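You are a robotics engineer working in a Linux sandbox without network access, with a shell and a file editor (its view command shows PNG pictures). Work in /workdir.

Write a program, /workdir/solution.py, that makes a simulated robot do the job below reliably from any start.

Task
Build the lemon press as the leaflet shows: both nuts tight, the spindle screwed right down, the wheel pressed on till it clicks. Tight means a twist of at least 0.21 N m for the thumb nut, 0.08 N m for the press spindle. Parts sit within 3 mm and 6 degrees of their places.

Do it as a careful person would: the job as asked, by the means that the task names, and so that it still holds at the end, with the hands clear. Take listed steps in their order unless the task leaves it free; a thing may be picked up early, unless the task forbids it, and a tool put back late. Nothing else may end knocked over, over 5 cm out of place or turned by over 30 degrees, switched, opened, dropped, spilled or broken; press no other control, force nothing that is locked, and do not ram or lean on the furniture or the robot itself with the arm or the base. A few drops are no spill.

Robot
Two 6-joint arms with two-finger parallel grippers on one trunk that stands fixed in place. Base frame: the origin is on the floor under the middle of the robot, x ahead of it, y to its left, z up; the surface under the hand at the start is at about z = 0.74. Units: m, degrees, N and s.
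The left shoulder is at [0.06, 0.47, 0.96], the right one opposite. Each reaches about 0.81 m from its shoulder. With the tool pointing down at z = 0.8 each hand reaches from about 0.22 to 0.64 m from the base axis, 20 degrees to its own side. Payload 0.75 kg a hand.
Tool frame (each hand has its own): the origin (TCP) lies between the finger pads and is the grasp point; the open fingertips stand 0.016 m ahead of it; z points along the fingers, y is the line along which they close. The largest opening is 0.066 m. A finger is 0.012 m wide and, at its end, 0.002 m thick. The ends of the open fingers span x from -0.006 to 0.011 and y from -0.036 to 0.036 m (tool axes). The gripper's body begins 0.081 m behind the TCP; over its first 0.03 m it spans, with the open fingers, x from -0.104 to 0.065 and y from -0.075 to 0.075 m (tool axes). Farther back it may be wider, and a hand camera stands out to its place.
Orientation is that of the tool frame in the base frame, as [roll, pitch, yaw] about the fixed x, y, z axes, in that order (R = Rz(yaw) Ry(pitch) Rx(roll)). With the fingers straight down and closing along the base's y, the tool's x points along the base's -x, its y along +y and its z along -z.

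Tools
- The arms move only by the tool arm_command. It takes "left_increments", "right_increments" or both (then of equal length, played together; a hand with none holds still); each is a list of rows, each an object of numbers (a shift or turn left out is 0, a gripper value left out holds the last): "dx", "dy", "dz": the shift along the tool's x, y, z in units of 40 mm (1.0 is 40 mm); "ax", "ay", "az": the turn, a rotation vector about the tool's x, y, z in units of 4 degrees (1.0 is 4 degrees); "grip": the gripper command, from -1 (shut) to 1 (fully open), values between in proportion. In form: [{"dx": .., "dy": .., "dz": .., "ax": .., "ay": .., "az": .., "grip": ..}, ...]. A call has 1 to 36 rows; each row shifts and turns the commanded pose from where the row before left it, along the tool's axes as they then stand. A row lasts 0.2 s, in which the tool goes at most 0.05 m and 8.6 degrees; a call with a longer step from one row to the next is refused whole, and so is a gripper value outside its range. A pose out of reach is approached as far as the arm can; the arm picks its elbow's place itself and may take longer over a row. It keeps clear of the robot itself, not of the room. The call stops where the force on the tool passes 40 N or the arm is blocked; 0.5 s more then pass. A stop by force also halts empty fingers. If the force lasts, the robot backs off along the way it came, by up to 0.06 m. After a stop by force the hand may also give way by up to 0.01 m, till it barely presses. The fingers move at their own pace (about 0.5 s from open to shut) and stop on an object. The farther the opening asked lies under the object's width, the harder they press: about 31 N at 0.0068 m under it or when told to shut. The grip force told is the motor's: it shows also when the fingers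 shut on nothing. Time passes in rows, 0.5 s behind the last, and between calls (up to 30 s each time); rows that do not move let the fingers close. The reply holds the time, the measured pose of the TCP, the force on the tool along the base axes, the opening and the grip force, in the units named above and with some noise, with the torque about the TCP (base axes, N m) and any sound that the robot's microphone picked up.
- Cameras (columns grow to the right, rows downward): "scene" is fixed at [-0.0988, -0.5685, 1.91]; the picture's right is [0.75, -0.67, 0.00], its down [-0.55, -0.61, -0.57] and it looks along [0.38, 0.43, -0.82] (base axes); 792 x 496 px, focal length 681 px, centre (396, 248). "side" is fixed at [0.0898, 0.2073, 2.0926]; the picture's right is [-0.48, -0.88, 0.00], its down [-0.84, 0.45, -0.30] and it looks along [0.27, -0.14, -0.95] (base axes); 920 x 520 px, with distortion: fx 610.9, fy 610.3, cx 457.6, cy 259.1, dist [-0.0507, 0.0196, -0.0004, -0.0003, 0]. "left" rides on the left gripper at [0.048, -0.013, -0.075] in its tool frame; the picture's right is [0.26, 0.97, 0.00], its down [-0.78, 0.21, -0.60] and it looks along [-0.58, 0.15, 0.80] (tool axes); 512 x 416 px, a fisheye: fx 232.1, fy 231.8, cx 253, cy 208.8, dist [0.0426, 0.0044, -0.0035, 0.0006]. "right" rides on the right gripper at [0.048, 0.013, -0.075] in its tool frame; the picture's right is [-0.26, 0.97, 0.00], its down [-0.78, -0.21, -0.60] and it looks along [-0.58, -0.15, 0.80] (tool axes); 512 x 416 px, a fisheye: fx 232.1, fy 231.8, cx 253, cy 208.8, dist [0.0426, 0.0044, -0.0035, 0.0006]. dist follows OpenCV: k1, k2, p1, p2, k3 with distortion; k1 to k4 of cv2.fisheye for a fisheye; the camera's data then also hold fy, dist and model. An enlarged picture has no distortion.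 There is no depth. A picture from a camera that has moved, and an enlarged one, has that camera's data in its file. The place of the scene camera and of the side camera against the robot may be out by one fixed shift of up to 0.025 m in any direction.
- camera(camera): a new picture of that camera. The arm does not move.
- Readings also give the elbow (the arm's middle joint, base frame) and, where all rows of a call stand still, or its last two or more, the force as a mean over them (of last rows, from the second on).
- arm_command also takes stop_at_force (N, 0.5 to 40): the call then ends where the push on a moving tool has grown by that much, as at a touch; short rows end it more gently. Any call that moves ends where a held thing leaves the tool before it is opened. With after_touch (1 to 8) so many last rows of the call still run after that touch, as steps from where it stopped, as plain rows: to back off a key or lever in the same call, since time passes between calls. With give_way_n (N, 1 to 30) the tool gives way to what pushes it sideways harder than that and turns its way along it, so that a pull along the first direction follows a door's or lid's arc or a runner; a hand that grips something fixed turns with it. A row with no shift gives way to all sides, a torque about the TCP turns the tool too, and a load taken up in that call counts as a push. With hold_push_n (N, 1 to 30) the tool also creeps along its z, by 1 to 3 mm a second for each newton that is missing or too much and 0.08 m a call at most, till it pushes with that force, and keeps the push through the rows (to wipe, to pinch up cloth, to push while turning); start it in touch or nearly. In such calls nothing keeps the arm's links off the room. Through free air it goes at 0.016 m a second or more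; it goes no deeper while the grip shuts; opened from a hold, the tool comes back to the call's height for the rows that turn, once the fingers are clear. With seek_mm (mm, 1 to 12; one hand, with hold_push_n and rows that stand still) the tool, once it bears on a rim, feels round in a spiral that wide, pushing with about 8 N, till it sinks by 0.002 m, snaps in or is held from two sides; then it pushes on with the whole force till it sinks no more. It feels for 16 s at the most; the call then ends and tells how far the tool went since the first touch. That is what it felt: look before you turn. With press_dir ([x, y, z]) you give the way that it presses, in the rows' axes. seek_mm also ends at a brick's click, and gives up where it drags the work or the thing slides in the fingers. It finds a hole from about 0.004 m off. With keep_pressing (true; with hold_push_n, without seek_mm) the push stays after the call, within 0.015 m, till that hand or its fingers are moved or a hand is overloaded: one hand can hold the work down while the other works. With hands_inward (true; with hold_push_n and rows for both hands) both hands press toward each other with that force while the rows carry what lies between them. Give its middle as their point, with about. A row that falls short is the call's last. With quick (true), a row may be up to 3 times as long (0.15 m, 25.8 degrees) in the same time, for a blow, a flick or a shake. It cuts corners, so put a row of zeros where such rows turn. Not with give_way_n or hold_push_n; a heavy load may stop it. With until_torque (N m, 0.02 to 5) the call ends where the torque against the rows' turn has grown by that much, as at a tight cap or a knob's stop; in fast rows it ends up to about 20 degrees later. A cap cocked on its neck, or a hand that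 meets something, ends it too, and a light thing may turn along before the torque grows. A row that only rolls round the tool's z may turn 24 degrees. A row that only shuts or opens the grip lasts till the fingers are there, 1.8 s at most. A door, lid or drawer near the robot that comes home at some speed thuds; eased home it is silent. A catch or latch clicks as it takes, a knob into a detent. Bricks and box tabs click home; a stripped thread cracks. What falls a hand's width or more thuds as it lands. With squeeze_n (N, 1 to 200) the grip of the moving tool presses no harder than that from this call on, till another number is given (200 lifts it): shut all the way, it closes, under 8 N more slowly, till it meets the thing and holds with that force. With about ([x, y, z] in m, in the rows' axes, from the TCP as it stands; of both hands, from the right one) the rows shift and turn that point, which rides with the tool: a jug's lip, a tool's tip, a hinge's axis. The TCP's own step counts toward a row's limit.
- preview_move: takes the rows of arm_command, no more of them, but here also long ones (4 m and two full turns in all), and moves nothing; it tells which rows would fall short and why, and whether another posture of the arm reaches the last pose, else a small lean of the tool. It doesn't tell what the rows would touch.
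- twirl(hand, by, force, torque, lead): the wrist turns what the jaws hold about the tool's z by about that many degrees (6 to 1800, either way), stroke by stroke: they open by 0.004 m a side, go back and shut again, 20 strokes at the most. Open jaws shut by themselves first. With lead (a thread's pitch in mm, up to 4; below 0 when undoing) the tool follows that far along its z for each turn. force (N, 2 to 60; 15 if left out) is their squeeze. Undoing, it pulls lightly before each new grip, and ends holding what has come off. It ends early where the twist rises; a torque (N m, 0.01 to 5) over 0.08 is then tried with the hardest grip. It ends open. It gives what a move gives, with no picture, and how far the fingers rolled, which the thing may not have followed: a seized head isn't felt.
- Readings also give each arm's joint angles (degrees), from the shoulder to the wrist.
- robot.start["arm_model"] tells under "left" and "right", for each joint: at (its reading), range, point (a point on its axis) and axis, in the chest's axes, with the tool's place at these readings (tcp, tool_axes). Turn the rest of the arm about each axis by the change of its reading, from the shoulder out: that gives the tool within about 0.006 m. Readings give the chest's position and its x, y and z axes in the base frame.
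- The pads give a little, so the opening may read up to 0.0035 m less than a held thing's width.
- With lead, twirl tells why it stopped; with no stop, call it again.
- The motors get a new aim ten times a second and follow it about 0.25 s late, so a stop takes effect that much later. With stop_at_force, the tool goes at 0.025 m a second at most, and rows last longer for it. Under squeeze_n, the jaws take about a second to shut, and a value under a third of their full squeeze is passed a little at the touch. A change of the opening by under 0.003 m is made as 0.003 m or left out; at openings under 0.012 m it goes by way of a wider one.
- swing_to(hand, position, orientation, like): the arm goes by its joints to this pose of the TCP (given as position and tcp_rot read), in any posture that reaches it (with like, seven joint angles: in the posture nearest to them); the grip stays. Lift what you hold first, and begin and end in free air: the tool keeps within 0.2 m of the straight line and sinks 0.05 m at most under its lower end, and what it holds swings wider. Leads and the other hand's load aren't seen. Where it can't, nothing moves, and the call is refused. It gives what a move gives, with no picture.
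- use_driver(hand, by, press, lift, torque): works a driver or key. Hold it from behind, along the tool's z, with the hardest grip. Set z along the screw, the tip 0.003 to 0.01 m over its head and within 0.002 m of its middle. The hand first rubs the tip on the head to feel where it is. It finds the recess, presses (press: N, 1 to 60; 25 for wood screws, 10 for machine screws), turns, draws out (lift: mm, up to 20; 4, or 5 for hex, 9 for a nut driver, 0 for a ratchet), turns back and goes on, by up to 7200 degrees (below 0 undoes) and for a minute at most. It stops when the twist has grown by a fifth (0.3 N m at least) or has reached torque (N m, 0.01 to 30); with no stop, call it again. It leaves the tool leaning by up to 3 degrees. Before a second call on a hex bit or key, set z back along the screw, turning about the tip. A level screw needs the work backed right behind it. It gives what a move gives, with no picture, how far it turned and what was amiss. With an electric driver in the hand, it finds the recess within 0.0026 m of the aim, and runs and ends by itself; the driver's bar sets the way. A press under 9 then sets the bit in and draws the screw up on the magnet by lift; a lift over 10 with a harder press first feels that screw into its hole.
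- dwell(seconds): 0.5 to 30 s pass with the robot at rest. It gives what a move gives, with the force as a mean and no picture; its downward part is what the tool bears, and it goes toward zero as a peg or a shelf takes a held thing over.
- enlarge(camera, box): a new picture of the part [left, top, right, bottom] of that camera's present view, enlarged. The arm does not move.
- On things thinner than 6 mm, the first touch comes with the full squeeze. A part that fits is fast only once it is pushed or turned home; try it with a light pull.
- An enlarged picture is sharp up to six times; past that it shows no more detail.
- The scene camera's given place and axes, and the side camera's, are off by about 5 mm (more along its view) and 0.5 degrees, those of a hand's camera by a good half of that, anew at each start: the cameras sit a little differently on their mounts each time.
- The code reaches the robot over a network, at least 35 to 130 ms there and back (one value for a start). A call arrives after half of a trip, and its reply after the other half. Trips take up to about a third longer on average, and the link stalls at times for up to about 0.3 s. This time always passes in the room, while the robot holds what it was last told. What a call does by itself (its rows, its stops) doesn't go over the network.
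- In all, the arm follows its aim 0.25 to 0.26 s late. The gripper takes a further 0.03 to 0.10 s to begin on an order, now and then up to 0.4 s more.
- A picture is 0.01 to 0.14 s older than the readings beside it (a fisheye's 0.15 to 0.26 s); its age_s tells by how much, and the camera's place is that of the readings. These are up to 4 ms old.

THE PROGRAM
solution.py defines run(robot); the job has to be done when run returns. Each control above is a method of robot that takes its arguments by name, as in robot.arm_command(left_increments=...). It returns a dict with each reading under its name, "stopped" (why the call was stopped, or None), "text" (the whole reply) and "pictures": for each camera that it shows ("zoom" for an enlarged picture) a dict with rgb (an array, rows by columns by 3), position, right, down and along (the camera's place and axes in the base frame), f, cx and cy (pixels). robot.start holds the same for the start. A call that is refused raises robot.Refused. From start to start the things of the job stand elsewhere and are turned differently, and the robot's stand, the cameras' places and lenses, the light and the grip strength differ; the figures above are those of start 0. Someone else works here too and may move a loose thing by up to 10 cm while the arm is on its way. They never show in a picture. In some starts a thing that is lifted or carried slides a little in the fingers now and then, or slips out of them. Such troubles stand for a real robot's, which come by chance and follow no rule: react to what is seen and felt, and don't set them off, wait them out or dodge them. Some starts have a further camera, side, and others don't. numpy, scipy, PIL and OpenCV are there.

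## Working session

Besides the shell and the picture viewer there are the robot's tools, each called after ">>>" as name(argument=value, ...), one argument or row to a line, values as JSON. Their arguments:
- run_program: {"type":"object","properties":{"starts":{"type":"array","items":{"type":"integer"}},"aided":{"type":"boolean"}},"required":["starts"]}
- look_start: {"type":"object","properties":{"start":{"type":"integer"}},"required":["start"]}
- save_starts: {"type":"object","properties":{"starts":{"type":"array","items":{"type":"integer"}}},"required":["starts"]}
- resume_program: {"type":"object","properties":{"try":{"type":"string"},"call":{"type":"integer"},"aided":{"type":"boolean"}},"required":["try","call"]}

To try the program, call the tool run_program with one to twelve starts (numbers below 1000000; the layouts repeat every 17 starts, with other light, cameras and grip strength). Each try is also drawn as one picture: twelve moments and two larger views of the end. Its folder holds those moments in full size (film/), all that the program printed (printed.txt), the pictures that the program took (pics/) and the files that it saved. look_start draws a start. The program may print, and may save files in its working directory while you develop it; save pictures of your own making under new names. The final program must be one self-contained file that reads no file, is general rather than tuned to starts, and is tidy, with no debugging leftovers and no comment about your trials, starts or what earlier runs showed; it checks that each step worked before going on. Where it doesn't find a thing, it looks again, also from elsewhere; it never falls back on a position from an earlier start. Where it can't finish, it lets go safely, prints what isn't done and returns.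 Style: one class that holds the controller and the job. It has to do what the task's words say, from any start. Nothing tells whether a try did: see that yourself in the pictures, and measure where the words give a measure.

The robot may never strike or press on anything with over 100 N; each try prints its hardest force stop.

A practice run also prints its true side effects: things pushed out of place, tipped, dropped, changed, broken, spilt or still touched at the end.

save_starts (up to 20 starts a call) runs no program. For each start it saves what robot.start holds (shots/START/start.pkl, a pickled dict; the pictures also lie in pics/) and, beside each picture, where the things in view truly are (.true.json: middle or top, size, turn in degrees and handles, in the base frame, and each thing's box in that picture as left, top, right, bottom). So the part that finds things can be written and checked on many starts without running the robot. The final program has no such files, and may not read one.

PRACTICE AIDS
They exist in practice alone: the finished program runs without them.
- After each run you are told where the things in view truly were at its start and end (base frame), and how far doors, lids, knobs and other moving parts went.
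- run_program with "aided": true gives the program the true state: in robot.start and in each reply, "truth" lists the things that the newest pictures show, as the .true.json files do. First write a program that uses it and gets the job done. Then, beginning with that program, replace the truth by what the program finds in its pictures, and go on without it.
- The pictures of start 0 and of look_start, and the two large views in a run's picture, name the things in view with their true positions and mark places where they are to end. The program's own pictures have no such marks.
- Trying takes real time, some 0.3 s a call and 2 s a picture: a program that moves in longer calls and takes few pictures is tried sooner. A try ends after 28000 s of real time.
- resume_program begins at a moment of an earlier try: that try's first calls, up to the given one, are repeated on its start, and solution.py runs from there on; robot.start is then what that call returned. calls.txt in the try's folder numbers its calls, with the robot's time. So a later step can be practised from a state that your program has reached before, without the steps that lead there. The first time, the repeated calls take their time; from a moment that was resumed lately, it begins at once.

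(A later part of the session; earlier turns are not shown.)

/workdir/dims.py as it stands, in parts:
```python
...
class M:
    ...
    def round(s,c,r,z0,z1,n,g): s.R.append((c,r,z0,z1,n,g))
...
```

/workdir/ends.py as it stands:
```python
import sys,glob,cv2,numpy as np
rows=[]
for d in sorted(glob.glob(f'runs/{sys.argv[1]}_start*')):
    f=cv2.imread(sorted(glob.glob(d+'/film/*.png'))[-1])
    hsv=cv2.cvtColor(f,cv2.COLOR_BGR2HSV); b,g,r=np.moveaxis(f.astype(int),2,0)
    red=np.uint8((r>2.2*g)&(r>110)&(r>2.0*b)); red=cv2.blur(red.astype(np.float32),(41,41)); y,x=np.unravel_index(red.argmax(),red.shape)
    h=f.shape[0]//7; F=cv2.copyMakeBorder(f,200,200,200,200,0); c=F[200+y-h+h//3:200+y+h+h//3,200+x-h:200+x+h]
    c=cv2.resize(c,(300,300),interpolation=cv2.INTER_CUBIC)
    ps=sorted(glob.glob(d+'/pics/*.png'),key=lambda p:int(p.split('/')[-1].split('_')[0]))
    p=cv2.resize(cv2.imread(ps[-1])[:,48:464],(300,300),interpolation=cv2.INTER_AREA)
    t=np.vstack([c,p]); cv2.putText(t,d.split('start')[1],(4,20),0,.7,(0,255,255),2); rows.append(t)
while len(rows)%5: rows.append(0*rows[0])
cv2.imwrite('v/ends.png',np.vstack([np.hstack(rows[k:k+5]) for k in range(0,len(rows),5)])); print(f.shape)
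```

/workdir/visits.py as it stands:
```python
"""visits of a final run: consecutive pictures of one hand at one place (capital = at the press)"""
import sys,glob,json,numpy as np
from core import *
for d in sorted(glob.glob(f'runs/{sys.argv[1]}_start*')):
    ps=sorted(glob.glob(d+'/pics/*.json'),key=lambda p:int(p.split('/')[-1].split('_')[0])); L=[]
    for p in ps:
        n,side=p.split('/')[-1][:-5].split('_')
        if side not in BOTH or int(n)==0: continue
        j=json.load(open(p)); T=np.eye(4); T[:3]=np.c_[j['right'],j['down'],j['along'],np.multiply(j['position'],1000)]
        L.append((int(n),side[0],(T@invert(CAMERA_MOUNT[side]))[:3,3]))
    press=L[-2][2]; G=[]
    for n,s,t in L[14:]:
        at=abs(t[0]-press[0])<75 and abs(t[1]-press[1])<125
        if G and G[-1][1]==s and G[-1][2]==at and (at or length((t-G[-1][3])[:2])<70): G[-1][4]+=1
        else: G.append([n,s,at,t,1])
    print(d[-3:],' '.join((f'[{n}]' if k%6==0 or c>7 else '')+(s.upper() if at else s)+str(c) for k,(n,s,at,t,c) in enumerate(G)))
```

```bash
cd /workdir; ps aux --sort=-%cpu | head -5; export OMP_NUM_THREADS=1; python3 visits.py 033; python3 ends.py 033; ls -la --time-style=full-iso runs/033_start139 runs/033_start140 | head -30
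```

```text
USER       PID %CPU %MEM    VSZ   RSS TTY      STAT START   TIME COMMAND
agent    12643 50.0  0.1   7112  4228 ?        R    20:32   0:00 ps aux --sort=-%cpu
root     23602  1.1  0.0      0     0 ?        I    05:44  10:28 [kdamond.0]
root         1  0.9  0.3  69424 16016 ?        S<Ll 00:07  11:45 /process_api --firecracker-init --addr 0.0.0.0:2024 --max-ws-buffer-size 32768 --block-local-connections --log-vsock-port 5002 --control-vsock-port 5001 --listen-vsock-port 2024 --tcp-readiness-only --auth-required
139 [44]l6 R3 r3 l2 r2 L1 [118]R1 r3 R4 l3 L4 l3 [191]L4 l3 L4 l3 L4 l3 [265]L4 l3 L4 l3 L4 l3 [341]L4 l3 L4 l3 L5 l3 [427]L4 l3 L4 r3 R4 r3 [523]R4 r3 R4 l3 [581]L13 r3 [686]R13 r3 R1 [800]L16 r3 R4
140 [44]L3 l3 R3 r3 l2 r2 [125]l1 R1 r3 r3 r3 R4 [189]l2 R2 L1 R1 l3 L4 [244]l3 L4 l3 L4 l3 L4 [320]l3 L5 l3 L4 l3 L4 [400]l3 L4 l3 L4 l3 L5 [481]l4 l3 L4 l3 L4 r3 [560]R4 r3 R4 r3 [620]R8 r6 [671]R4 l3 [699]L13 r3 [810]R9 r6 [867]R13 r3 R1 [982]L16 r3 R4
(400, 640, 3)
runs/033_start139:
total 1512
drwxr-xr-x   4 agent agent    4096 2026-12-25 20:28:03.321820418 +0000 .
drwxr-xr-x 150 agent agent    4096 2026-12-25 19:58:05.373901162 +0000 ..
-rw-r--r--   1 agent agent   20341 1970-01-01 00:00:00.000000000 +0000 calls.txt
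drwxr-xr-x   2 agent agent    4096 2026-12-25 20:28:03.161820425 +0000 film
-rw-r--r--   1 agent agent 1350835 1970-01-01 00:00:00.000000000 +0000 film.png
drwxr-xr-x   2 agent agent   20480 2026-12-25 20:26:37.580673552 +0000 pics
-rw-r--r--   1 agent agent      20 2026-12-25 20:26:38.717824218 +0000 printed.txt
-rw-r--r--   1 agent agent  133492 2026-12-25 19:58:01.861663989 +0000 solution.py

runs/033_start140:
total 1572
drwxr-xr-x   4 agent agent    4096 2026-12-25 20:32:29.001808487 +0000 .
drwxr-xr-x 150 agent agent    4096 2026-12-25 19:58:05.373901162 +0000 ..
-rw-r--r--   1 agent agent   24856 1970-01-01 00:00:00.000000000 +0000 calls.txt
drwxr-xr-x   2 agent agent    4096 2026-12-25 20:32:28.765808497 +0000 film
-rw-r--r--   1 agent agent 1408283 1970-01-01 00:00:00.000000000 +0000 film.png
drwxr-xr-x   2 agent agent   20480 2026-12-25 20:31:22.963976699 +0000 pics
-rw-r--r--   1 agent agent      20 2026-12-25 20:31:23.797811415 +0000 printed.txt
-rw-r--r--   1 agent agent  133492 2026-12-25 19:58:05.383820809 +0000 solution.py
```

View /workdir/v/ends.png

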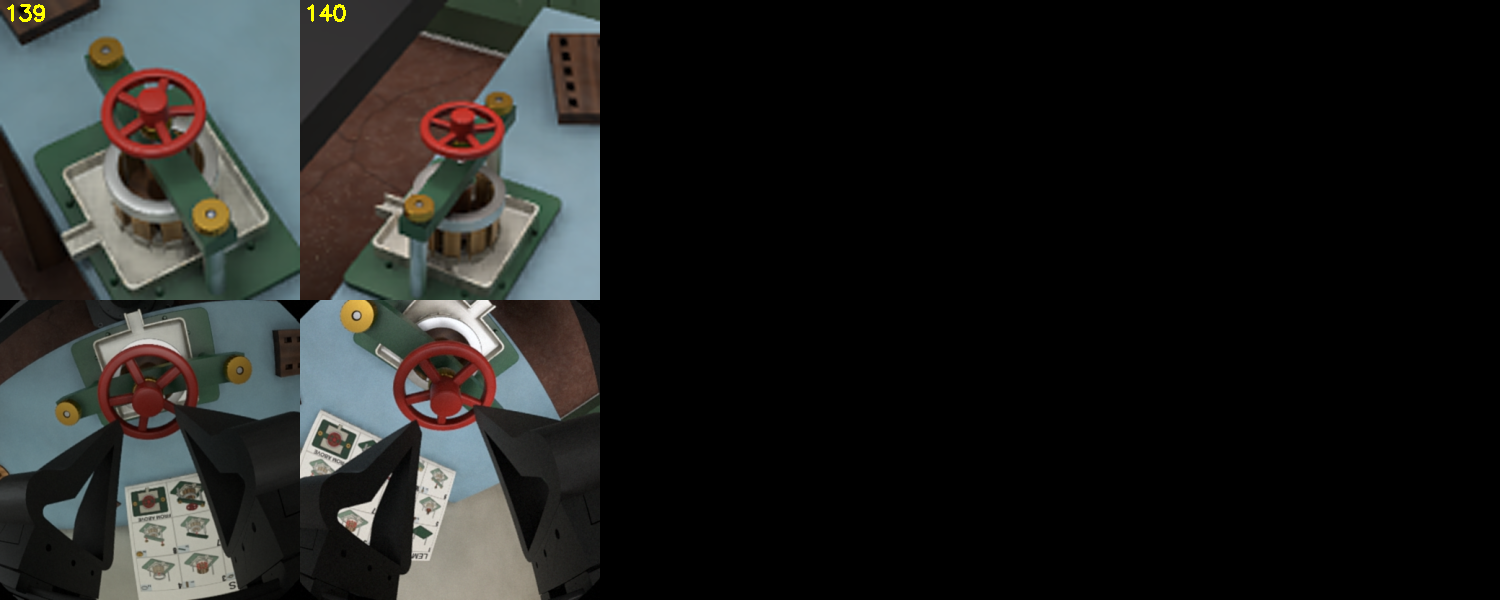

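```bash
cd /workdir; export OMP_NUM_THREADS=1; cat sheet.py | head -20; ls runs/033_start140/pics | sed -n 1,3p; sed -n '636,672p' runs/033_start140/calls.txt | awk '{printf "%s:%s ",$1,substr($4,1,3)}'; echo; sed -n '810,868p' runs/033_start140/calls.txt | awk '{printf "%s:%s ",$1,substr($4,1,3)}'; python3 sheet.py 033_start140 620 672 1 2>&1 | tail -2; cp v/a.png v/b.png; python3 sheet.py 033_start140 810 868 1 2>&1 | tail -2
```

```text
import sys,glob,cv2,numpy as np
"""sheet.py run lo hi [step] [crop x0,y0,x1,y1] [cols]"""
d=sys.argv[1]; lo,hi=int(sys.argv[2]),int(sys.argv[3]); st=int(sys.argv[4]) if len(sys.argv)>4 else 1
x0,y0,x1,y1=map(int,(sys.argv[5] if len(sys.argv)>5 else '130,60,370,300').split(',')); n=int(sys.argv[6]) if len(sys.argv)>6 else 6
ps=sorted(glob.glob(f'runs/{d}/pics/*.png'),key=lambda p:int(p.split('/')[-1].split('_')[0]))
T=[]
for p in [p for p in ps if lo<=int(p.split('/')[-1].split('_')[0])<=hi][::st]:
    t=cv2.resize(cv2.imread(p)[y0:y1,x0:x1],(1440//n,1440//n*(y1-y0)//(x1-x0)),interpolation=cv2.INTER_CUBIC); cv2.putText(t,p.split('/')[-1][:-4],(3,14),0,.5,(0,255,255),1); T.append(t)
while len(T)%n: T.append(0*T[0])
cv2.imwrite('v/a.png',np.vstack([np.hstack(T[k:k+n]) for k in range(0,len(T),n)]))
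000_left.json
000_left.png
000_right.json
636:arm 637:arm 638:cam 639:arm 640:cam 641:arm 642:arm 643:arm 644:arm 645:cam 646:arm 647:cam 648:arm 649:cam 650:arm 651:cam 652:arm 653:arm 654:cam 655:arm 656:arm 657:arm 658:cam 659:arm 660:arm 661:arm 662:cam 663:arm 664:arm 665:arm 666:arm 667:arm 668:arm 669:arm 670:arm 671:cam 672:arm 
810:arm 811:cam 812:arm 813:cam 814:arm 815:cam 816:arm 817:arm 818:arm 819:arm 820:arm 821:cam 822:arm 823:arm 824:arm 825:cam 826:arm 827:arm 828:arm 829:arm 830:cam 831:arm 832:arm 833:arm 834:arm 835:arm 836:arm 837:arm 838:arm 839:arm 840:cam 841:arm 842:arm 843:arm 844:arm 845:arm 846:cam 847:arm 848:arm 849:arm 850:arm 851:arm 852:arm 853:cam 854:arm 855:arm 856:arm 857:arm 858:arm 859:arm 860:arm 861:arm 862:arm 863:cam 864:arm 865:arm 866:arm 867:arm 868:arm 
```

```bash
cd /workdir; ls runs/033_start140/pics | grep png | wc -l; ls runs/033_start140/pics | grep png | tail -3; awk '$4=="camera"{n++; if($1>=618&&$1<=672||$1>=808&&$1<=885) printf "%s=%d ",$1,n}' runs/033_start140/calls.txt; ls runs/033_start140/pics | grep png | sed -n '1,8p'
```

```text
254
994_left.png
996_left.png
998_left.png
618=172 620=173 623=174 629=175 634=176 638=177 640=178 645=179 647=180 649=181 651=182 654=183 658=184 662=185 671=186 809=210 811=211 813=212 815=213 821=214 825=215 830=216 840=217 846=218 853=219 863=220 873=221 881=222 000_left.png
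000_right.png
000_scene.png
000_side.png
006_left.png
008_left.png
011_left.png
013_left.png
```

```bash
cd /workdir; python3 sheet.py 033_start140 620 672 1 60,20,450,330 7; cp v/a.png v/b.png;  python3 sheet.py 033_start140 810 868 1 60,20,450,330 7; python3 -c "
import cv2,numpy as np
cv2.imwrite('v/a.png',np.vstack([cv2.imread('v/b.png'),cv2.imread('v/a.png')]))"
```

```text
(no output)
```

View /workdir/v/a.png

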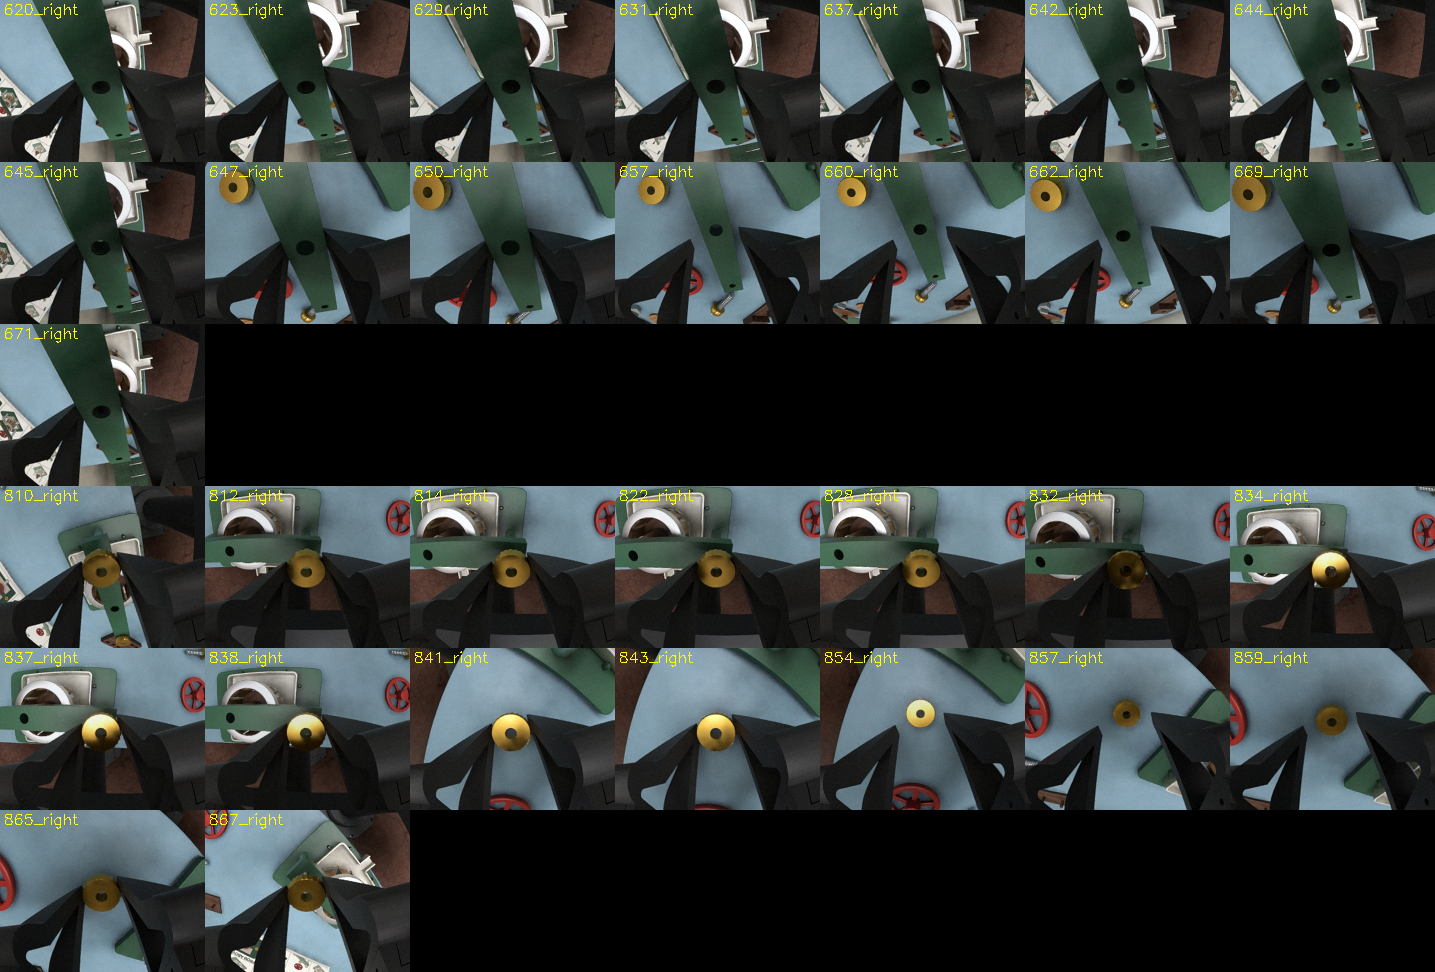

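>>> run_program(
  starts=[141,142,143,144,145,146,147,148,149,150],
)

```text
start 141: the program ran to its end; ended at 1445 s after 949 calls; force stops 0; side effects: none; picture: runs/034_start141/film.png
truly, at the start (base frame, m): press base middle [0.446, 0.052, 0.808], turned -87.0 degrees; juice pan middle [0.362, -0.186, 0.75], turned -92.0 degrees; stave middle [0.355, 0.379, 0.777], turned -90.0 degrees; stave middle [0.355, 0.345, 0.777], turned -90.0 degrees; stave middle [0.354, 0.311, 0.777], turned -90.0 degrees; stave middle [0.354, 0.277, 0.777], turned -90.0 degrees; stave middle [0.354, 0.243, 0.777], turned -90.0 degrees; stave middle [0.407, 0.379, 0.777], turned -90.0 degrees; stave middle [0.407, 0.345, 0.777], turned -90.0 degrees; stave middle [0.406, 0.311, 0.777], turned -90.0 degrees; stave middle [0.406, 0.277, 0.777], turned -90.0 degrees; stave middle [0.406, 0.243, 0.777], turned -90.0 degrees; spacer tube middle [0.666, -0.169, 0.792], turned -90.0 degrees; spacer tube middle [0.666, -0.224, 0.792], turned -90.0 degrees; hoop middle [0.506, 0.256, 0.747], turned 83.0 degrees; press ram middle [0.567, 0.446, 0.774], turned 46.0 degrees
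truly, at the end (base frame, m): press base middle [0.337, 0.027, 0.808], turned -91.0 degrees; juice pan middle [0.325, 0.027, 0.762], turned -91.0 degrees; stave middle [0.37, 0.002, 0.788], turned -127.0 degrees; stave middle [0.349, -0.011, 0.788], turned -163.0 degrees; stave middle [0.325, -0.011, 0.788], turned -19.0 degrees; stave middle [0.305, 0.004, 0.788], turned -55.0 degrees; stave middle [0.298, 0.027, 0.788], turned -91.0 degrees; stave middle [0.306, 0.05, 0.788], turned -127.0 degrees; stave middle [0.326, 0.065, 0.788], turned -163.0 degrees; stave middle [0.351, 0.065, 0.788], turned -19.0 degrees; stave middle [0.371, 0.05, 0.788], turned -55.0 degrees; stave middle [0.378, 0.026, 0.788], turned -91.0 degrees; spacer tube middle [0.338, 0.121, 0.798], turned -61.0 degrees; spacer tube middle [0.335, -0.066, 0.798], turned -77.0 degrees; hoop middle [0.338, 0.027, 0.815], turned 50.0 degrees; press ram middle [0.339, 0.027, 0.802], turned -15.0 degrees
The press is built.

start 142: the program ran to its end; ended at 1512 s after 954 calls; force stops 0; side effects: none; picture: runs/034_start142/film.png
truly, at the start (base frame, m): press base middle [0.513, -0.033, 0.808], turned -87.0 degrees; juice pan middle [0.423, -0.256, 0.75], turned -76.0 degrees; stave middle [0.348, 0.265, 0.777], turned -88.0 degrees; stave middle [0.349, 0.231, 0.777], turned -88.0 degrees; stave middle [0.35, 0.197, 0.777], turned -88.0 degrees; stave middle [0.35, 0.164, 0.777], turned -88.0 degrees; stave middle [0.351, 0.13, 0.777], turned -88.0 degrees; stave middle [0.4, 0.267, 0.777], turned -88.0 degrees; stave middle [0.401, 0.233, 0.777], turned -88.0 degrees; stave middle [0.401, 0.199, 0.777], turned -88.0 degrees; stave middle [0.402, 0.165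, 0.777], turned -88.0 degrees; stave middle [0.403, 0.131, 0.777], turned -88.0 degrees; spacer tube middle [0.661, -0.319, 0.792], turned -94.0 degrees; spacer tube middle [0.657, -0.374, 0.792], turned -94.0 degrees; hoop middle [0.532, 0.189, 0.747], turned -63.0 degrees; press ram middle [0.628, 0.332, 0.774], turned -5.0 degrees
truly, at the end (base frame, m): press base middle [0.347, -0.016, 0.808], turned -91.0 degrees; juice pan middle [0.334, -0.015, 0.762], turned -91.0 degrees; stave middle [0.38, -0.04, 0.788], turned -127.0 degrees; stave middle [0.359, -0.054, 0.788], turned 17.0 degrees; stave middle [0.334, -0.053, 0.788], turned -20.0 degrees; stave middle [0.315, -0.038, 0.788], turned -55.0 degrees; stave middle [0.307, -0.015, 0.788], turned -91.0 degrees; stave middle [0.315, 0.009, 0.788], turned -127.0 degrees; stave middle [0.335, 0.023, 0.788], turned 17.0 degrees; stave middle [0.36, 0.022, 0.788], turned -19.0 degrees; stave middle [0.38, 0.007, 0.788], turned -54.0 degrees; stave middle [0.388, -0.016, 0.788], turned -91.0 degrees; spacer tube middle [0.348, 0.077, 0.798], turned -46.0 degrees; spacer tube middle [0.346, -0.109, 0.798], turned -46.0 degrees; hoop middle [0.348, -0.015, 0.815], turned -95.0 degrees; press ram middle [0.347, -0.015, 0.802], turned -52.0 degrees
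The press is built.

start 143: the program ran to its end; ended at 1420 s after 904 calls; force stops 0; side effects: none; picture: runs/034_start143/film.png
truly, at the start (base frame, m): press base middle [0.5, 0.007, 0.808], turned -97.0 degrees; juice pan middle [0.376, -0.239, 0.75], turned 91.0 degrees; stave middle [0.375, 0.343, 0.777], turned -88.0 degrees; stave middle [0.377, 0.309, 0.777], turned -88.0 degrees; stave middle [0.378, 0.276, 0.777], turned -88.0 degrees; stave middle [0.379, 0.242, 0.777], turned -88.0 degrees; stave middle [0.381, 0.208, 0.777], turned -88.0 degrees; stave middle [0.427, 0.345, 0.777], turned -88.0 degrees; stave middle [0.429, 0.311, 0.777], turned -88.0 degrees; stave middle [0.43, 0.278, 0.777], turned -88.0 degrees; stave middle [0.431, 0.244, 0.777], turned -88.0 degrees; stave middle [0.432, 0.21, 0.777], turned -88.0 degrees; spacer tube middle [0.71, -0.204, 0.792], turned -104.0 degrees; spacer tube middle [0.697, -0.257, 0.792], turned -104.0 degrees; hoop middle [0.551, 0.238, 0.747], turned -83.0 degrees; press ram middle [0.622, 0.36, 0.774], turned -75.0 degrees
truly, at the end (base frame, m): press base middle [0.38, 0.043, 0.808], turned -88.0 degrees; juice pan middle [0.366, 0.043, 0.762], turned -88.0 degrees; stave middle [0.413, 0.021, 0.788], turned -124.0 degrees; stave middle [0.393, 0.005, 0.788], turned 20.0 degrees; stave middle [0.368, 0.005, 0.788], turned -16.0 degrees; stave middle [0.348, 0.019, 0.788], turned -53.0 degrees; stave middle [0.339, 0.042, 0.788], turned -89.0 degrees; stave middle [0.346, 0.066, 0.788], turned -124.0 degrees; stave middle [0.366, 0.081, 0.788], turned 20.0 degrees; stave middle [0.39, 0.082, 0.788], turned -16.0 degrees; stave middle [0.411, 0.068, 0.788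], turned -52.0 degrees; stave middle [0.42, 0.044, 0.788], turned -88.0 degrees; spacer tube middle [0.376, 0.136, 0.798], turned -103.0 degrees; spacer tube middle [0.383, -0.05, 0.798], turned -104.0 degrees; hoop middle [0.38, 0.044, 0.815], turned -115.0 degrees; press ram middle [0.379, 0.043, 0.802], turned -119.0 degrees
The press is built.

start 144: the program ran to its end; ended at 1648 s after 986 calls; force stops 0; side effects: none; picture: runs/034_start144/film.png
truly, at the start (base frame, m): press base middle [0.461, 0.17, 0.808], turned -105.0 degrees; juice pan middle [0.347, -0.054, 0.75], turned 91.0 degrees; stave middle [0.295, 0.481, 0.777], turned -79.0 degrees; stave middle [0.302, 0.447, 0.777], turned -79.0 degrees; stave middle [0.308, 0.414, 0.777], turned -79.0 degrees; stave middle [0.315, 0.381, 0.777], turned -79.0 degrees; stave middle [0.321, 0.347, 0.777], turned -79.0 degrees; stave middle [0.346, 0.491, 0.777], turned -79.0 degrees; stave middle [0.353, 0.457, 0.777], turned -79.0 degrees; stave middle [0.359, 0.424, 0.777], turned -79.0 degrees; stave middle [0.366, 0.391, 0.777], turned -79.0 degrees; stave middle [0.372, 0.357, 0.777], turned -79.0 degrees; spacer tube middle [0.601, -0.063, 0.792], turned -86.0 degrees; spacer tube middle [0.605, -0.118, 0.792], turned -86.0 degrees; hoop middle [0.491, 0.394, 0.747], turned -77.0 degrees; press ram middle [0.573, 0.518, 0.774], turned -55.0 degrees
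truly, at the end (base frame, m): press base middle [0.329, 0.023, 0.808], turned -92.0 degrees; juice pan middle [0.316, 0.023, 0.762], turned -93.0 degrees; stave middle [0.36, -0.003, 0.788], turned -129.0 degrees; stave middle [0.339, -0.016, 0.788], turned -165.0 degrees; stave middle [0.315, -0.015, 0.788], turned -20.0 degrees; stave middle [0.295, 0.0, 0.788], turned -57.0 degrees; stave middle [0.289, 0.024, 0.788], turned -92.0 degrees; stave middle [0.297, 0.048, 0.788], turned -128.0 degrees; stave middle [0.318, 0.061, 0.788], turned -165.0 degrees; stave middle [0.343, 0.06, 0.788], turned -21.0 degrees; stave middle [0.362, 0.044, 0.788], turned -57.0 degrees; stave middle [0.369, 0.021, 0.788], turned -92.0 degrees; spacer tube middle [0.325, -0.07, 0.798], turned -92.0 degrees; hoop middle [0.329, 0.023, 0.815], turned -125.0 degrees; press ram middle [0.327, 0.024, 0.802], turned -117.0 degrees; cross beam middle [0.328, 0.022, 0.854], turned -92.0 degrees
The press is built.

start 145: the program ran to its end; ended at 1468 s after 933 calls; force stops 0; side effects: none; picture: runs/034_start145/film.png
truly, at the start (base frame, m): press base middle [0.45, 0.054, 0.808], turned -88.0 degrees; juice pan middle [0.365, -0.183, 0.75], turned -89.0 degrees; stave middle [0.317, 0.382, 0.777], turned -95.0 degrees; stave middle [0.314, 0.349, 0.777], turned -95.0 degrees; stave middle [0.31, 0.315, 0.777], turned -95.0 degrees; stave middle [0.307, 0.281, 0.777], turned -95.0 degrees; stave middle [0.304, 0.247, 0.777], turned -95.0 degrees; stave middle [0.368, 0.378, 0.777], turned -95.0 degrees; stave middle [0.365, 0.344, 0.777], turned -95.0 degrees; stave middle [0.362, 0.31, 0.777], turned -95.0 degrees; stave middle [0.359, 0.276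, 0.777], turned -95.0 degrees; stave middle [0.356, 0.242, 0.777], turned -95.0 degrees; spacer tube middle [0.631, -0.181, 0.792], turned -70.0 degrees; spacer tube middle [0.65, -0.233, 0.792], turned -70.0 degrees; hoop middle [0.502, 0.294, 0.747], turned 75.0 degrees; press ram middle [0.544, 0.431, 0.774], turned -117.0 degrees
truly, at the end (base frame, m): press base middle [0.332, 0.03, 0.808], turned -91.0 degrees; juice pan middle [0.319, 0.031, 0.762], turned -91.0 degrees; stave middle [0.364, 0.006, 0.788], turned -128.0 degrees; stave middle [0.343, -0.008, 0.788], turned -164.0 degrees; stave middle [0.319, -0.007, 0.788], turned -19.0 degrees; stave middle [0.299, 0.008, 0.788], turned -56.0 degrees; stave middle [0.291, 0.031, 0.788], turned -92.0 degrees; stave middle [0.3, 0.055, 0.788], turned -127.0 degrees; stave middle [0.32, 0.069, 0.788], turned -163.0 degrees; stave middle [0.345, 0.069, 0.788], turned -20.0 degrees; stave middle [0.365, 0.053, 0.788], turned -56.0 degrees; stave middle [0.372, 0.03, 0.788], turned -91.0 degrees; spacer tube middle [0.333, 0.123, 0.798], turned -31.0 degrees; spacer tube middle [0.33, -0.062, 0.798], turned -47.0 degrees; hoop middle [0.332, 0.031, 0.815], turned 61.0 degrees; press ram middle [0.331, 0.031, 0.802], turned -163.0 degrees
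The press is built.

start 146: the program ran to its end; ended at 1522 s after 939 calls; force stops 0; side effects: none; picture: runs/034_start146/film.png
truly, at the start (base frame, m): press base middle [0.469, -0.024, 0.808], turned -85.0 degrees; juice pan middle [0.363, -0.296, 0.75], turned -9.0 degrees; stave middle [0.302, 0.31, 0.777], turned -88.0 degrees; stave middle [0.303, 0.276, 0.777], turned -88.0 degrees; stave middle [0.304, 0.242, 0.777], turned -88.0 degrees; stave middle [0.305, 0.208, 0.777], turned -88.0 degrees; stave middle [0.306, 0.174, 0.777], turned -88.0 degrees; stave middle [0.354, 0.312, 0.777], turned -88.0 degrees; stave middle [0.355, 0.278, 0.777], turned -88.0 degrees; stave middle [0.356, 0.244, 0.777], turned -88.0 degrees; stave middle [0.357, 0.21, 0.777], turned -88.0 degrees; stave middle [0.358, 0.176, 0.777], turned -88.0 degrees; spacer tube middle [0.595, -0.248, 0.792], turned -90.0 degrees; spacer tube middle [0.594, -0.303, 0.792], turned -90.0 degrees; hoop middle [0.5, 0.178, 0.747], turned -103.0 degrees; press ram middle [0.671, 0.285, 0.774], turned 153.0 degrees
truly, at the end (base frame, m): press base middle [0.329, 0.004, 0.808], turned -89.0 degrees; juice pan middle [0.316, 0.004, 0.762], turned -89.0 degrees; stave middle [0.362, -0.019, 0.788], turned -125.0 degrees; stave middle [0.342, -0.033, 0.788], turned 19.0 degrees; stave middle [0.317, -0.034, 0.788], turned -17.0 degrees; stave middle [0.297, -0.019, 0.788], turned -53.0 degrees; stave middle [0.289, 0.003, 0.788], turned -90.0 degrees; stave middle [0.297, 0.027, 0.788], turned -125.0 degrees; stave middle [0.317, 0.042, 0.788], turned 19.0 degrees; stave middle [0.341, 0.042, 0.788], turned -18.0 degrees; stave middle [0.362, 0.028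, 0.788], turned -53.0 degrees; stave middle [0.37, 0.004, 0.788], turned -89.0 degrees; spacer tube middle [0.328, 0.097, 0.798], turned -59.0 degrees; hoop middle [0.33, 0.004, 0.815], turned -134.0 degrees; press ram middle [0.329, 0.004, 0.802], turned 48.0 degrees; cross beam middle [0.329, 0.003, 0.854], turned -89.0 degrees
The press is built.

start 147: the program ran to its end; ended at 1500 s after 978 calls; force stops 0; side effects: none; picture: runs/034_start147/film.png
truly, at the start (base frame, m): press base middle [0.497, 0.09, 0.808], turned -90.0 degrees; juice pan middle [0.428, -0.115, 0.75], turned -89.0 degrees; stave middle [0.412, 0.43, 0.777], turned -89.0 degrees; stave middle [0.412, 0.396, 0.777], turned -89.0 degrees; stave middle [0.413, 0.362, 0.777], turned -89.0 degrees; stave middle [0.413, 0.328, 0.777], turned -89.0 degrees; stave middle [0.414, 0.294, 0.777], turned -89.0 degrees; stave middle [0.464, 0.431, 0.777], turned -89.0 degrees; stave middle [0.464, 0.397, 0.777], turned -89.0 degrees; stave middle [0.465, 0.363, 0.777], turned -89.0 degrees; stave middle [0.465, 0.329, 0.777], turned -89.0 degrees; stave middle [0.466, 0.295, 0.777], turned -89.0 degrees; spacer tube middle [0.625, -0.129, 0.792], turned -91.0 degrees; spacer tube middle [0.623, -0.184, 0.792], turned -91.0 degrees; hoop middle [0.556, 0.317, 0.747], turned -89.0 degrees; press ram middle [0.561, 0.481, 0.774], turned 103.0 degrees
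truly, at the end (base frame, m): press base middle [0.379, 0.091, 0.808], turned -88.0 degrees; juice pan middle [0.367, 0.09, 0.762], turned -88.0 degrees; stave middle [0.413, 0.068, 0.788], turned -124.0 degrees; stave middle [0.393, 0.053, 0.788], turned -160.0 degrees; stave middle [0.369, 0.052, 0.788], turned -16.0 degrees; stave middle [0.348, 0.066, 0.788], turned -52.0 degrees; stave middle [0.34, 0.089, 0.788], turned -88.0 degrees; stave middle [0.346, 0.114, 0.788], turned -124.0 degrees; stave middle [0.366, 0.129, 0.788], turned -160.0 degrees; stave middle [0.391, 0.129, 0.788], turned -16.0 degrees; stave middle [0.411, 0.115, 0.788], turned -52.0 degrees; stave middle [0.42, 0.092, 0.788], turned -88.0 degrees; spacer tube middle [0.377, 0.184, 0.798], turned -29.0 degrees; spacer tube middle [0.382, -0.001, 0.798], turned -58.0 degrees; hoop middle [0.38, 0.091, 0.815], turned -118.0 degrees; press ram middle [0.38, 0.09, 0.802], turned 60.0 degrees
The press is built.

start 148: the program ran to its end; ended at 1472 s after 940 calls; force stops 0; side effects: none; picture: runs/034_start148/film.png
truly, at the start (base frame, m): press base middle [0.471, 0.071, 0.808], turned -100.0 degrees; juice pan middle [0.367, -0.226, 0.75], turned -104.0 degrees; stave middle [0.337, 0.378, 0.777], turned -90.0 degrees; stave middle [0.337, 0.344, 0.777], turned -90.0 degrees; stave middle [0.337, 0.31, 0.777], turned -90.0 degrees; stave middle [0.337, 0.276, 0.777], turned -90.0 degrees; stave middle [0.337, 0.242, 0.777], turned -90.0 degrees; stave middle [0.389, 0.378, 0.777], turned -90.0 degrees; stave middle [0.389, 0.344, 0.777], turned -90.0 degrees; stave middle [0.389, 0.31, 0.777], turned -90.0 degrees; stave middle [0.389, 0.276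, 0.777], turned -90.0 degrees; stave middle [0.389, 0.242, 0.777], turned -90.0 degrees; spacer tube middle [0.678, -0.172, 0.792], turned -115.0 degrees; spacer tube middle [0.655, -0.222, 0.792], turned -115.0 degrees; hoop middle [0.506, 0.287, 0.747], turned 96.0 degrees; press ram middle [0.435, 0.451, 0.774], turned 93.0 degrees
truly, at the end (base frame, m): press base middle [0.334, 0.012, 0.808], turned -91.0 degrees; juice pan middle [0.321, 0.013, 0.762], turned -91.0 degrees; stave middle [0.366, -0.012, 0.788], turned -127.0 degrees; stave middle [0.346, -0.026, 0.788], turned -163.0 degrees; stave middle [0.321, -0.025, 0.788], turned -19.0 degrees; stave middle [0.302, -0.01, 0.788], turned -55.0 degrees; stave middle [0.294, 0.013, 0.788], turned -91.0 degrees; stave middle [0.302, 0.037, 0.788], turned -127.0 degrees; stave middle [0.323, 0.051, 0.788], turned -163.0 degrees; stave middle [0.348, 0.05, 0.788], turned -19.0 degrees; stave middle [0.367, 0.035, 0.788], turned -55.0 degrees; stave middle [0.374, 0.011, 0.788], turned -91.0 degrees; spacer tube middle [0.337, 0.105, 0.798], turned -77.0 degrees; spacer tube middle [0.332, -0.081, 0.798], turned -61.0 degrees; hoop middle [0.334, 0.013, 0.815], turned 63.0 degrees; press ram middle [0.334, 0.013, 0.802], turned 32.0 degrees
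The press is built.

start 149: the program ran to its end; ended at 1543 s after 986 calls; force stops 0; side effects: none; picture: runs/034_start149/film.png
truly, at the start (base frame, m): press base middle [0.454, 0.119, 0.808], turned -88.0 degrees; juice pan middle [0.368, -0.1, 0.75], turned -96.0 degrees; stave middle [0.305, 0.417, 0.777], turned -85.0 degrees; stave middle [0.308, 0.383, 0.777], turned -85.0 degrees; stave middle [0.311, 0.349, 0.777], turned -85.0 degrees; stave middle [0.314, 0.315, 0.777], turned -85.0 degrees; stave middle [0.318, 0.281, 0.777], turned -85.0 degrees; stave middle [0.357, 0.422, 0.777], turned -85.0 degrees; stave middle [0.36, 0.388, 0.777], turned -85.0 degrees; stave middle [0.363, 0.354, 0.777], turned -85.0 degrees; stave middle [0.366, 0.32, 0.777], turned -85.0 degrees; stave middle [0.369, 0.286, 0.777], turned -85.0 degrees; spacer tube middle [0.609, -0.101, 0.792], turned -89.0 degrees; spacer tube middle [0.61, -0.156, 0.792], turned -89.0 degrees; hoop middle [0.501, 0.319, 0.747], turned -100.0 degrees; press ram middle [0.533, 0.443, 0.774], turned -85.0 degrees
truly, at the end (base frame, m): press base middle [0.326, 0.015, 0.808], turned -92.0 degrees; juice pan middle [0.313, 0.016, 0.762], turned -92.0 degrees; stave middle [0.357, -0.009, 0.788], turned -128.0 degrees; stave middle [0.336, -0.023, 0.788], turned -164.0 degrees; stave middle [0.312, -0.022, 0.788], turned -20.0 degrees; stave middle [0.292, -0.006, 0.788], turned -56.0 degrees; stave middle [0.285, 0.017, 0.788], turned -92.0 degrees; stave middle [0.294, 0.04, 0.788], turned -128.0 degrees; stave middle [0.314, 0.054, 0.788], turned -164.0 degrees; stave middle [0.339, 0.053, 0.788], turned -20.0 degrees; stave middle [0.359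, 0.038, 0.788], turned -56.0 degrees; stave middle [0.366, 0.014, 0.788], turned -92.0 degrees; spacer tube middle [0.329, 0.108, 0.798], turned -47.0 degrees; spacer tube middle [0.323, -0.078, 0.798], turned -62.0 degrees; hoop middle [0.325, 0.015, 0.815], turned -141.0 degrees; press ram middle [0.325, 0.016, 0.802], turned -146.0 degrees
The press is built.

start 150: the program ran to its end; ended at 1480 s after 940 calls; force stops 0; side effects: none; picture: runs/034_start150/film.png
truly, at the start (base frame, m): press base middle [0.468, 0.051, 0.808], turned -84.0 degrees; juice pan middle [0.363, -0.174, 0.75], turned -90.0 degrees; stave middle [0.323, 0.414, 0.777], turned -100.0 degrees; stave middle [0.317, 0.38, 0.777], turned -100.0 degrees; stave middle [0.311, 0.347, 0.777], turned -100.0 degrees; stave middle [0.306, 0.313, 0.777], turned -100.0 degrees; stave middle [0.3, 0.28, 0.777], turned -100.0 degrees; stave middle [0.374, 0.405, 0.777], turned -100.0 degrees; stave middle [0.369, 0.371, 0.777], turned -100.0 degrees; stave middle [0.363, 0.338, 0.777], turned -100.0 degrees; stave middle [0.357, 0.304, 0.777], turned -100.0 degrees; stave middle [0.351, 0.271, 0.777], turned -100.0 degrees; spacer tube middle [0.599, -0.201, 0.792], turned -85.0 degrees; spacer tube middle [0.604, -0.256, 0.792], turned -85.0 degrees; hoop middle [0.473, 0.296, 0.747], turned -167.0 degrees; press ram middle [0.651, 0.397, 0.774], turned 5.0 degrees
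truly, at the end (base frame, m): press base middle [0.337, 0.038, 0.808], turned -90.0 degrees; juice pan middle [0.324, 0.037, 0.762], turned -90.0 degrees; stave middle [0.369, 0.014, 0.788], turned -126.0 degrees; stave middle [0.349, 0.0, 0.788], turned -162.0 degrees; stave middle [0.325, -0.001, 0.788], turned -18.0 degrees; stave middle [0.305, 0.014, 0.788], turned -54.0 degrees; stave middle [0.297, 0.037, 0.788], turned -91.0 degrees; stave middle [0.305, 0.061, 0.788], turned -127.0 degrees; stave middle [0.325, 0.075, 0.788], turned -162.0 degrees; stave middle [0.35, 0.075, 0.788], turned -18.0 degrees; stave middle [0.37, 0.061, 0.788], turned -55.0 degrees; stave middle [0.377, 0.037, 0.788], turned -90.0 degrees; spacer tube middle [0.336, 0.131, 0.798], turned -45.0 degrees; spacer tube middle [0.336, -0.055, 0.798], turned -45.0 degrees; hoop middle [0.337, 0.038, 0.815], turned 164.0 degrees; press ram middle [0.336, 0.038, 0.802], turned -40.0 degrees
The press is built.
```

```bash
cd /workdir; export OMP_NUM_THREADS=1; python3 visits.py 034; python3 ends.py 034; cmp solution.py final_033.py && echo same; ls runs/034_start144/film
```

```text
141 [44]L3 l3 R3 r3 l2 r2 [131]L1 R1 r3 R4 l3 L4 [196]l3 L4 l3 L4 l3 L4 [276]l3 L4 l3 L4 l3 L4 [355]l3 L4 l3 L4 l3 L4 [433]l3 L4 l3 L4 r3 R4 [525]r3 R4 r3 [569]R15 l3 [632]L13 [734]r3 [743]R13 r3 R1 [861]L16 r3 [992]R4
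142 [44]L3 l3 R3 r3 l2 r2 [133]L1 R1 r3 r1 r3 L2 [180]R2 L1 R1 l3 L4 l3 [237]L4 l3 L4 l3 L4 l3 [318]L4 l3 L4 l3 L4 l3 [395]L4 l3 L4 l3 L5 l3 [475]L4 l3 L4 r3 R4 r3 [564]R4 r3 [598]R10 l3 [643]L13 r3 [759]R13 r3 R1 [874]L16 r3 R4
143 [44]L3 l3 R3 r3 l2 r2 [125]L1 R1 r3 R4 l3 L4 [185]l3 L4 l3 L4 l3 L4 [260]l3 L4 l3 L4 l3 L4 [341]l3 L4 l3 L4 l3 L4 [417]l3 L4 l3 L4 r3 r1 [498]R3 r3 R4 r3 R4 l3 [587]L13 r3 [694]R13 r3 R1 [806]L22 [937]r3 R4
144 [44]l3 l3 R3 r3 l2 r2 [131]l1 R1 L7 l2 R2 L1 [197]R1 l3 L4 l3 L4 l3 [266]L7 l3 L4 l3 L4 l3 [350]L4 l3 L4 l3 L4 l3 [425]L4 l3 L4 l3 L4 l3 [503]L4 r3 R4 r3 R4 [585]r8 [609]R4 l3 [638]L13 r3 [755]R13 r3 [868]r6 R1 [897]L16 r3 R6
145 [44]L3 l3 R3 r3 l2 r2 [125]L1 R1 r3 R4 l3 L4 [189]l3 L4 l3 L4 l3 L4 [265]l3 L4 l3 L4 l3 L4 [341]l3 L4 l3 L4 l3 L4 [411]l3 L4 l3 L4 r3 R4 [503]r3 R6 r3 R4 l3 [590]L13 [697]r3 [710]R14 r3 R1 [835]L16 r3 [974]R4
146 [45]L3 l3 r6 l2 r2 L1 [128]R1 r1 r3 r3 R1 r3 [169]l3 L4 l3 L4 l3 L4 [239]l3 L4 l3 L4 l3 L4 [319]l3 L4 l3 L4 l3 L4 [399]l3 L4 l3 L4 l3 L4 [489]r3 R4 r3 R4 r3 R4 [582]l3 [591]L13 r3 [708]R13 r3 r6 [840]R1 [843]L16 r3 R4
147 [44]L3 l3 R3 r3 l2 r2 [130]L1 R1 r3 R4 l3 L4 [197]l3 L4 l3 L4 l3 L4 [273]l3 L4 l3 L4 l3 L4 [354]l3 L4 l3 L4 l3 L4 [433]l3 L4 l3 L4 r3 R4 [526]r3 R4 r3 R4 l3 [593]L13 [698]r3 [709]R13 r3 R1 [827]L22 r3 [990]r3 l3 L4
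148 [44]L3 l3 R7 r3 l2 r2 [132]L1 R1 r3 R4 l3 L4 [197]l3 L4 l3 L4 l3 L4 [275]l3 L4 l3 L4 l3 L4 [345]l3 L4 l3 L4 l3 L4 [424]l3 L4 l3 L4 r3 R4 [518]r3 R4 r3 R4 l3 [589]L13 [686]r3 [695]R13 r3 R1 [813]L16 r3 [948]R8
149 [44]L3 l3 R3 r3 l2 r2 [125]l1 R1 r3 R4 l2 R2 [187]L1 R1 l3 L4 l3 L4 [250]l3 L4 l3 L4 l3 L4 [329]l3 L4 l3 L5 l3 L4 [414]l3 L4 l3 L4 l3 L4 [490]l3 L4 r3 R4 r3 R4 [583]r3 R4 l3 [623]L13 r3 [741]R13 [846]r3 r6 R1 [882]L16 r3 R4
150 [44]l6 R3 r3 l2 r2 L1 [127]R1 r1 r6 R5 l3 L4 [200]l3 L4 l3 L4 l3 L4 [277]l3 L4 l3 L4 l3 L5 [360]l3 L4 l3 L4 l3 L4 [434]l3 L4 l3 L4 r3 R4 [522]r3 R4 r3 R4 l3 [587]L13 [686]r3 [698]R13 r3 r6 R1 [835]L16 [970]r3 R4
(400, 640, 3)
same
00_0s.png
01_38s.png
02_122s.png
03_184s.png
04_259s.png
05_405s.png
06_564s.png
07_862s.png
08_1009s.png
09_1182s.png
10_1456s.png
11_1648s.png
```

View /workdir/v/ends.png

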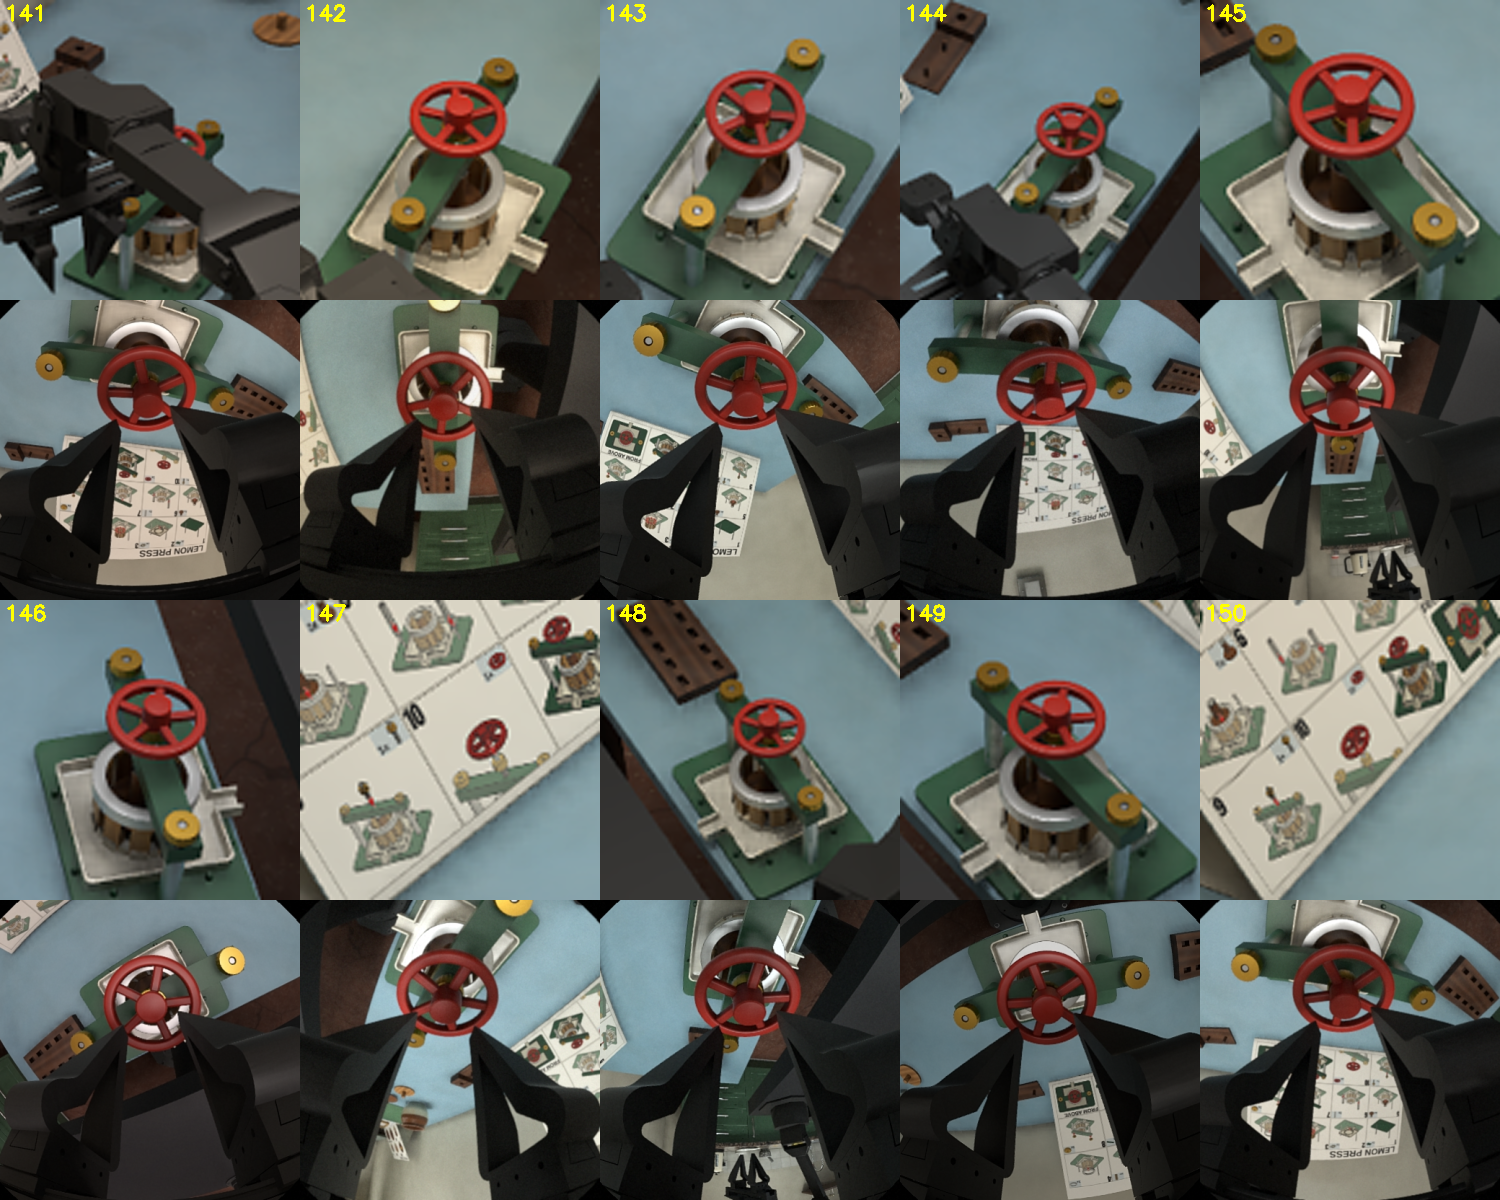

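```bash
cd /workdir; cat > t90.py <<'E'
import glob,cv2,numpy as np,sys
def row(run,lo,hi,n=10):
    ps=sorted(glob.glob(f'runs/034_start{run}/pics/*.png'),key=lambda p:int(p.split('/')[-1].split('_')[0]))
    ps=[p for p in ps if lo<=int(p.split('/')[-1].split('_')[0])<=hi]
    ps=[ps[i] for i in np.unique(np.linspace(0,len(ps)-1,n).round().astype(int))]; T=[]
    for p in ps:
        t=cv2.resize(cv2.imread(p)[10:340,70:440],(160,143),interpolation=cv2.INTER_AREA); cv2.putText(t,f"{run} {p.split('/')[-1][:-4][:6]}",(2,12),0,.42,(0,255,255),1); T.append(t)
    return np.hstack(T+[0*T[0]]*(n-len(T)))
cv2.imwrite('v/a.png',np.vstack([row(*map(int,a.split(','))) for a in sys.argv[1:]]))
E
python3 t90.py 141,569,625 142,598,640 143,480,505 143,806,936 144,266,300 144,545,612 146,128,168 147,975,1030 148,70,115 150,127,180; cp v/a.png v/b.png; python3 t90.py 144,575,590 144,612,660 146,520,590 147,827,975 148,948,1010 144,1015,1100 145,503,535
```

```text
(no output)
```

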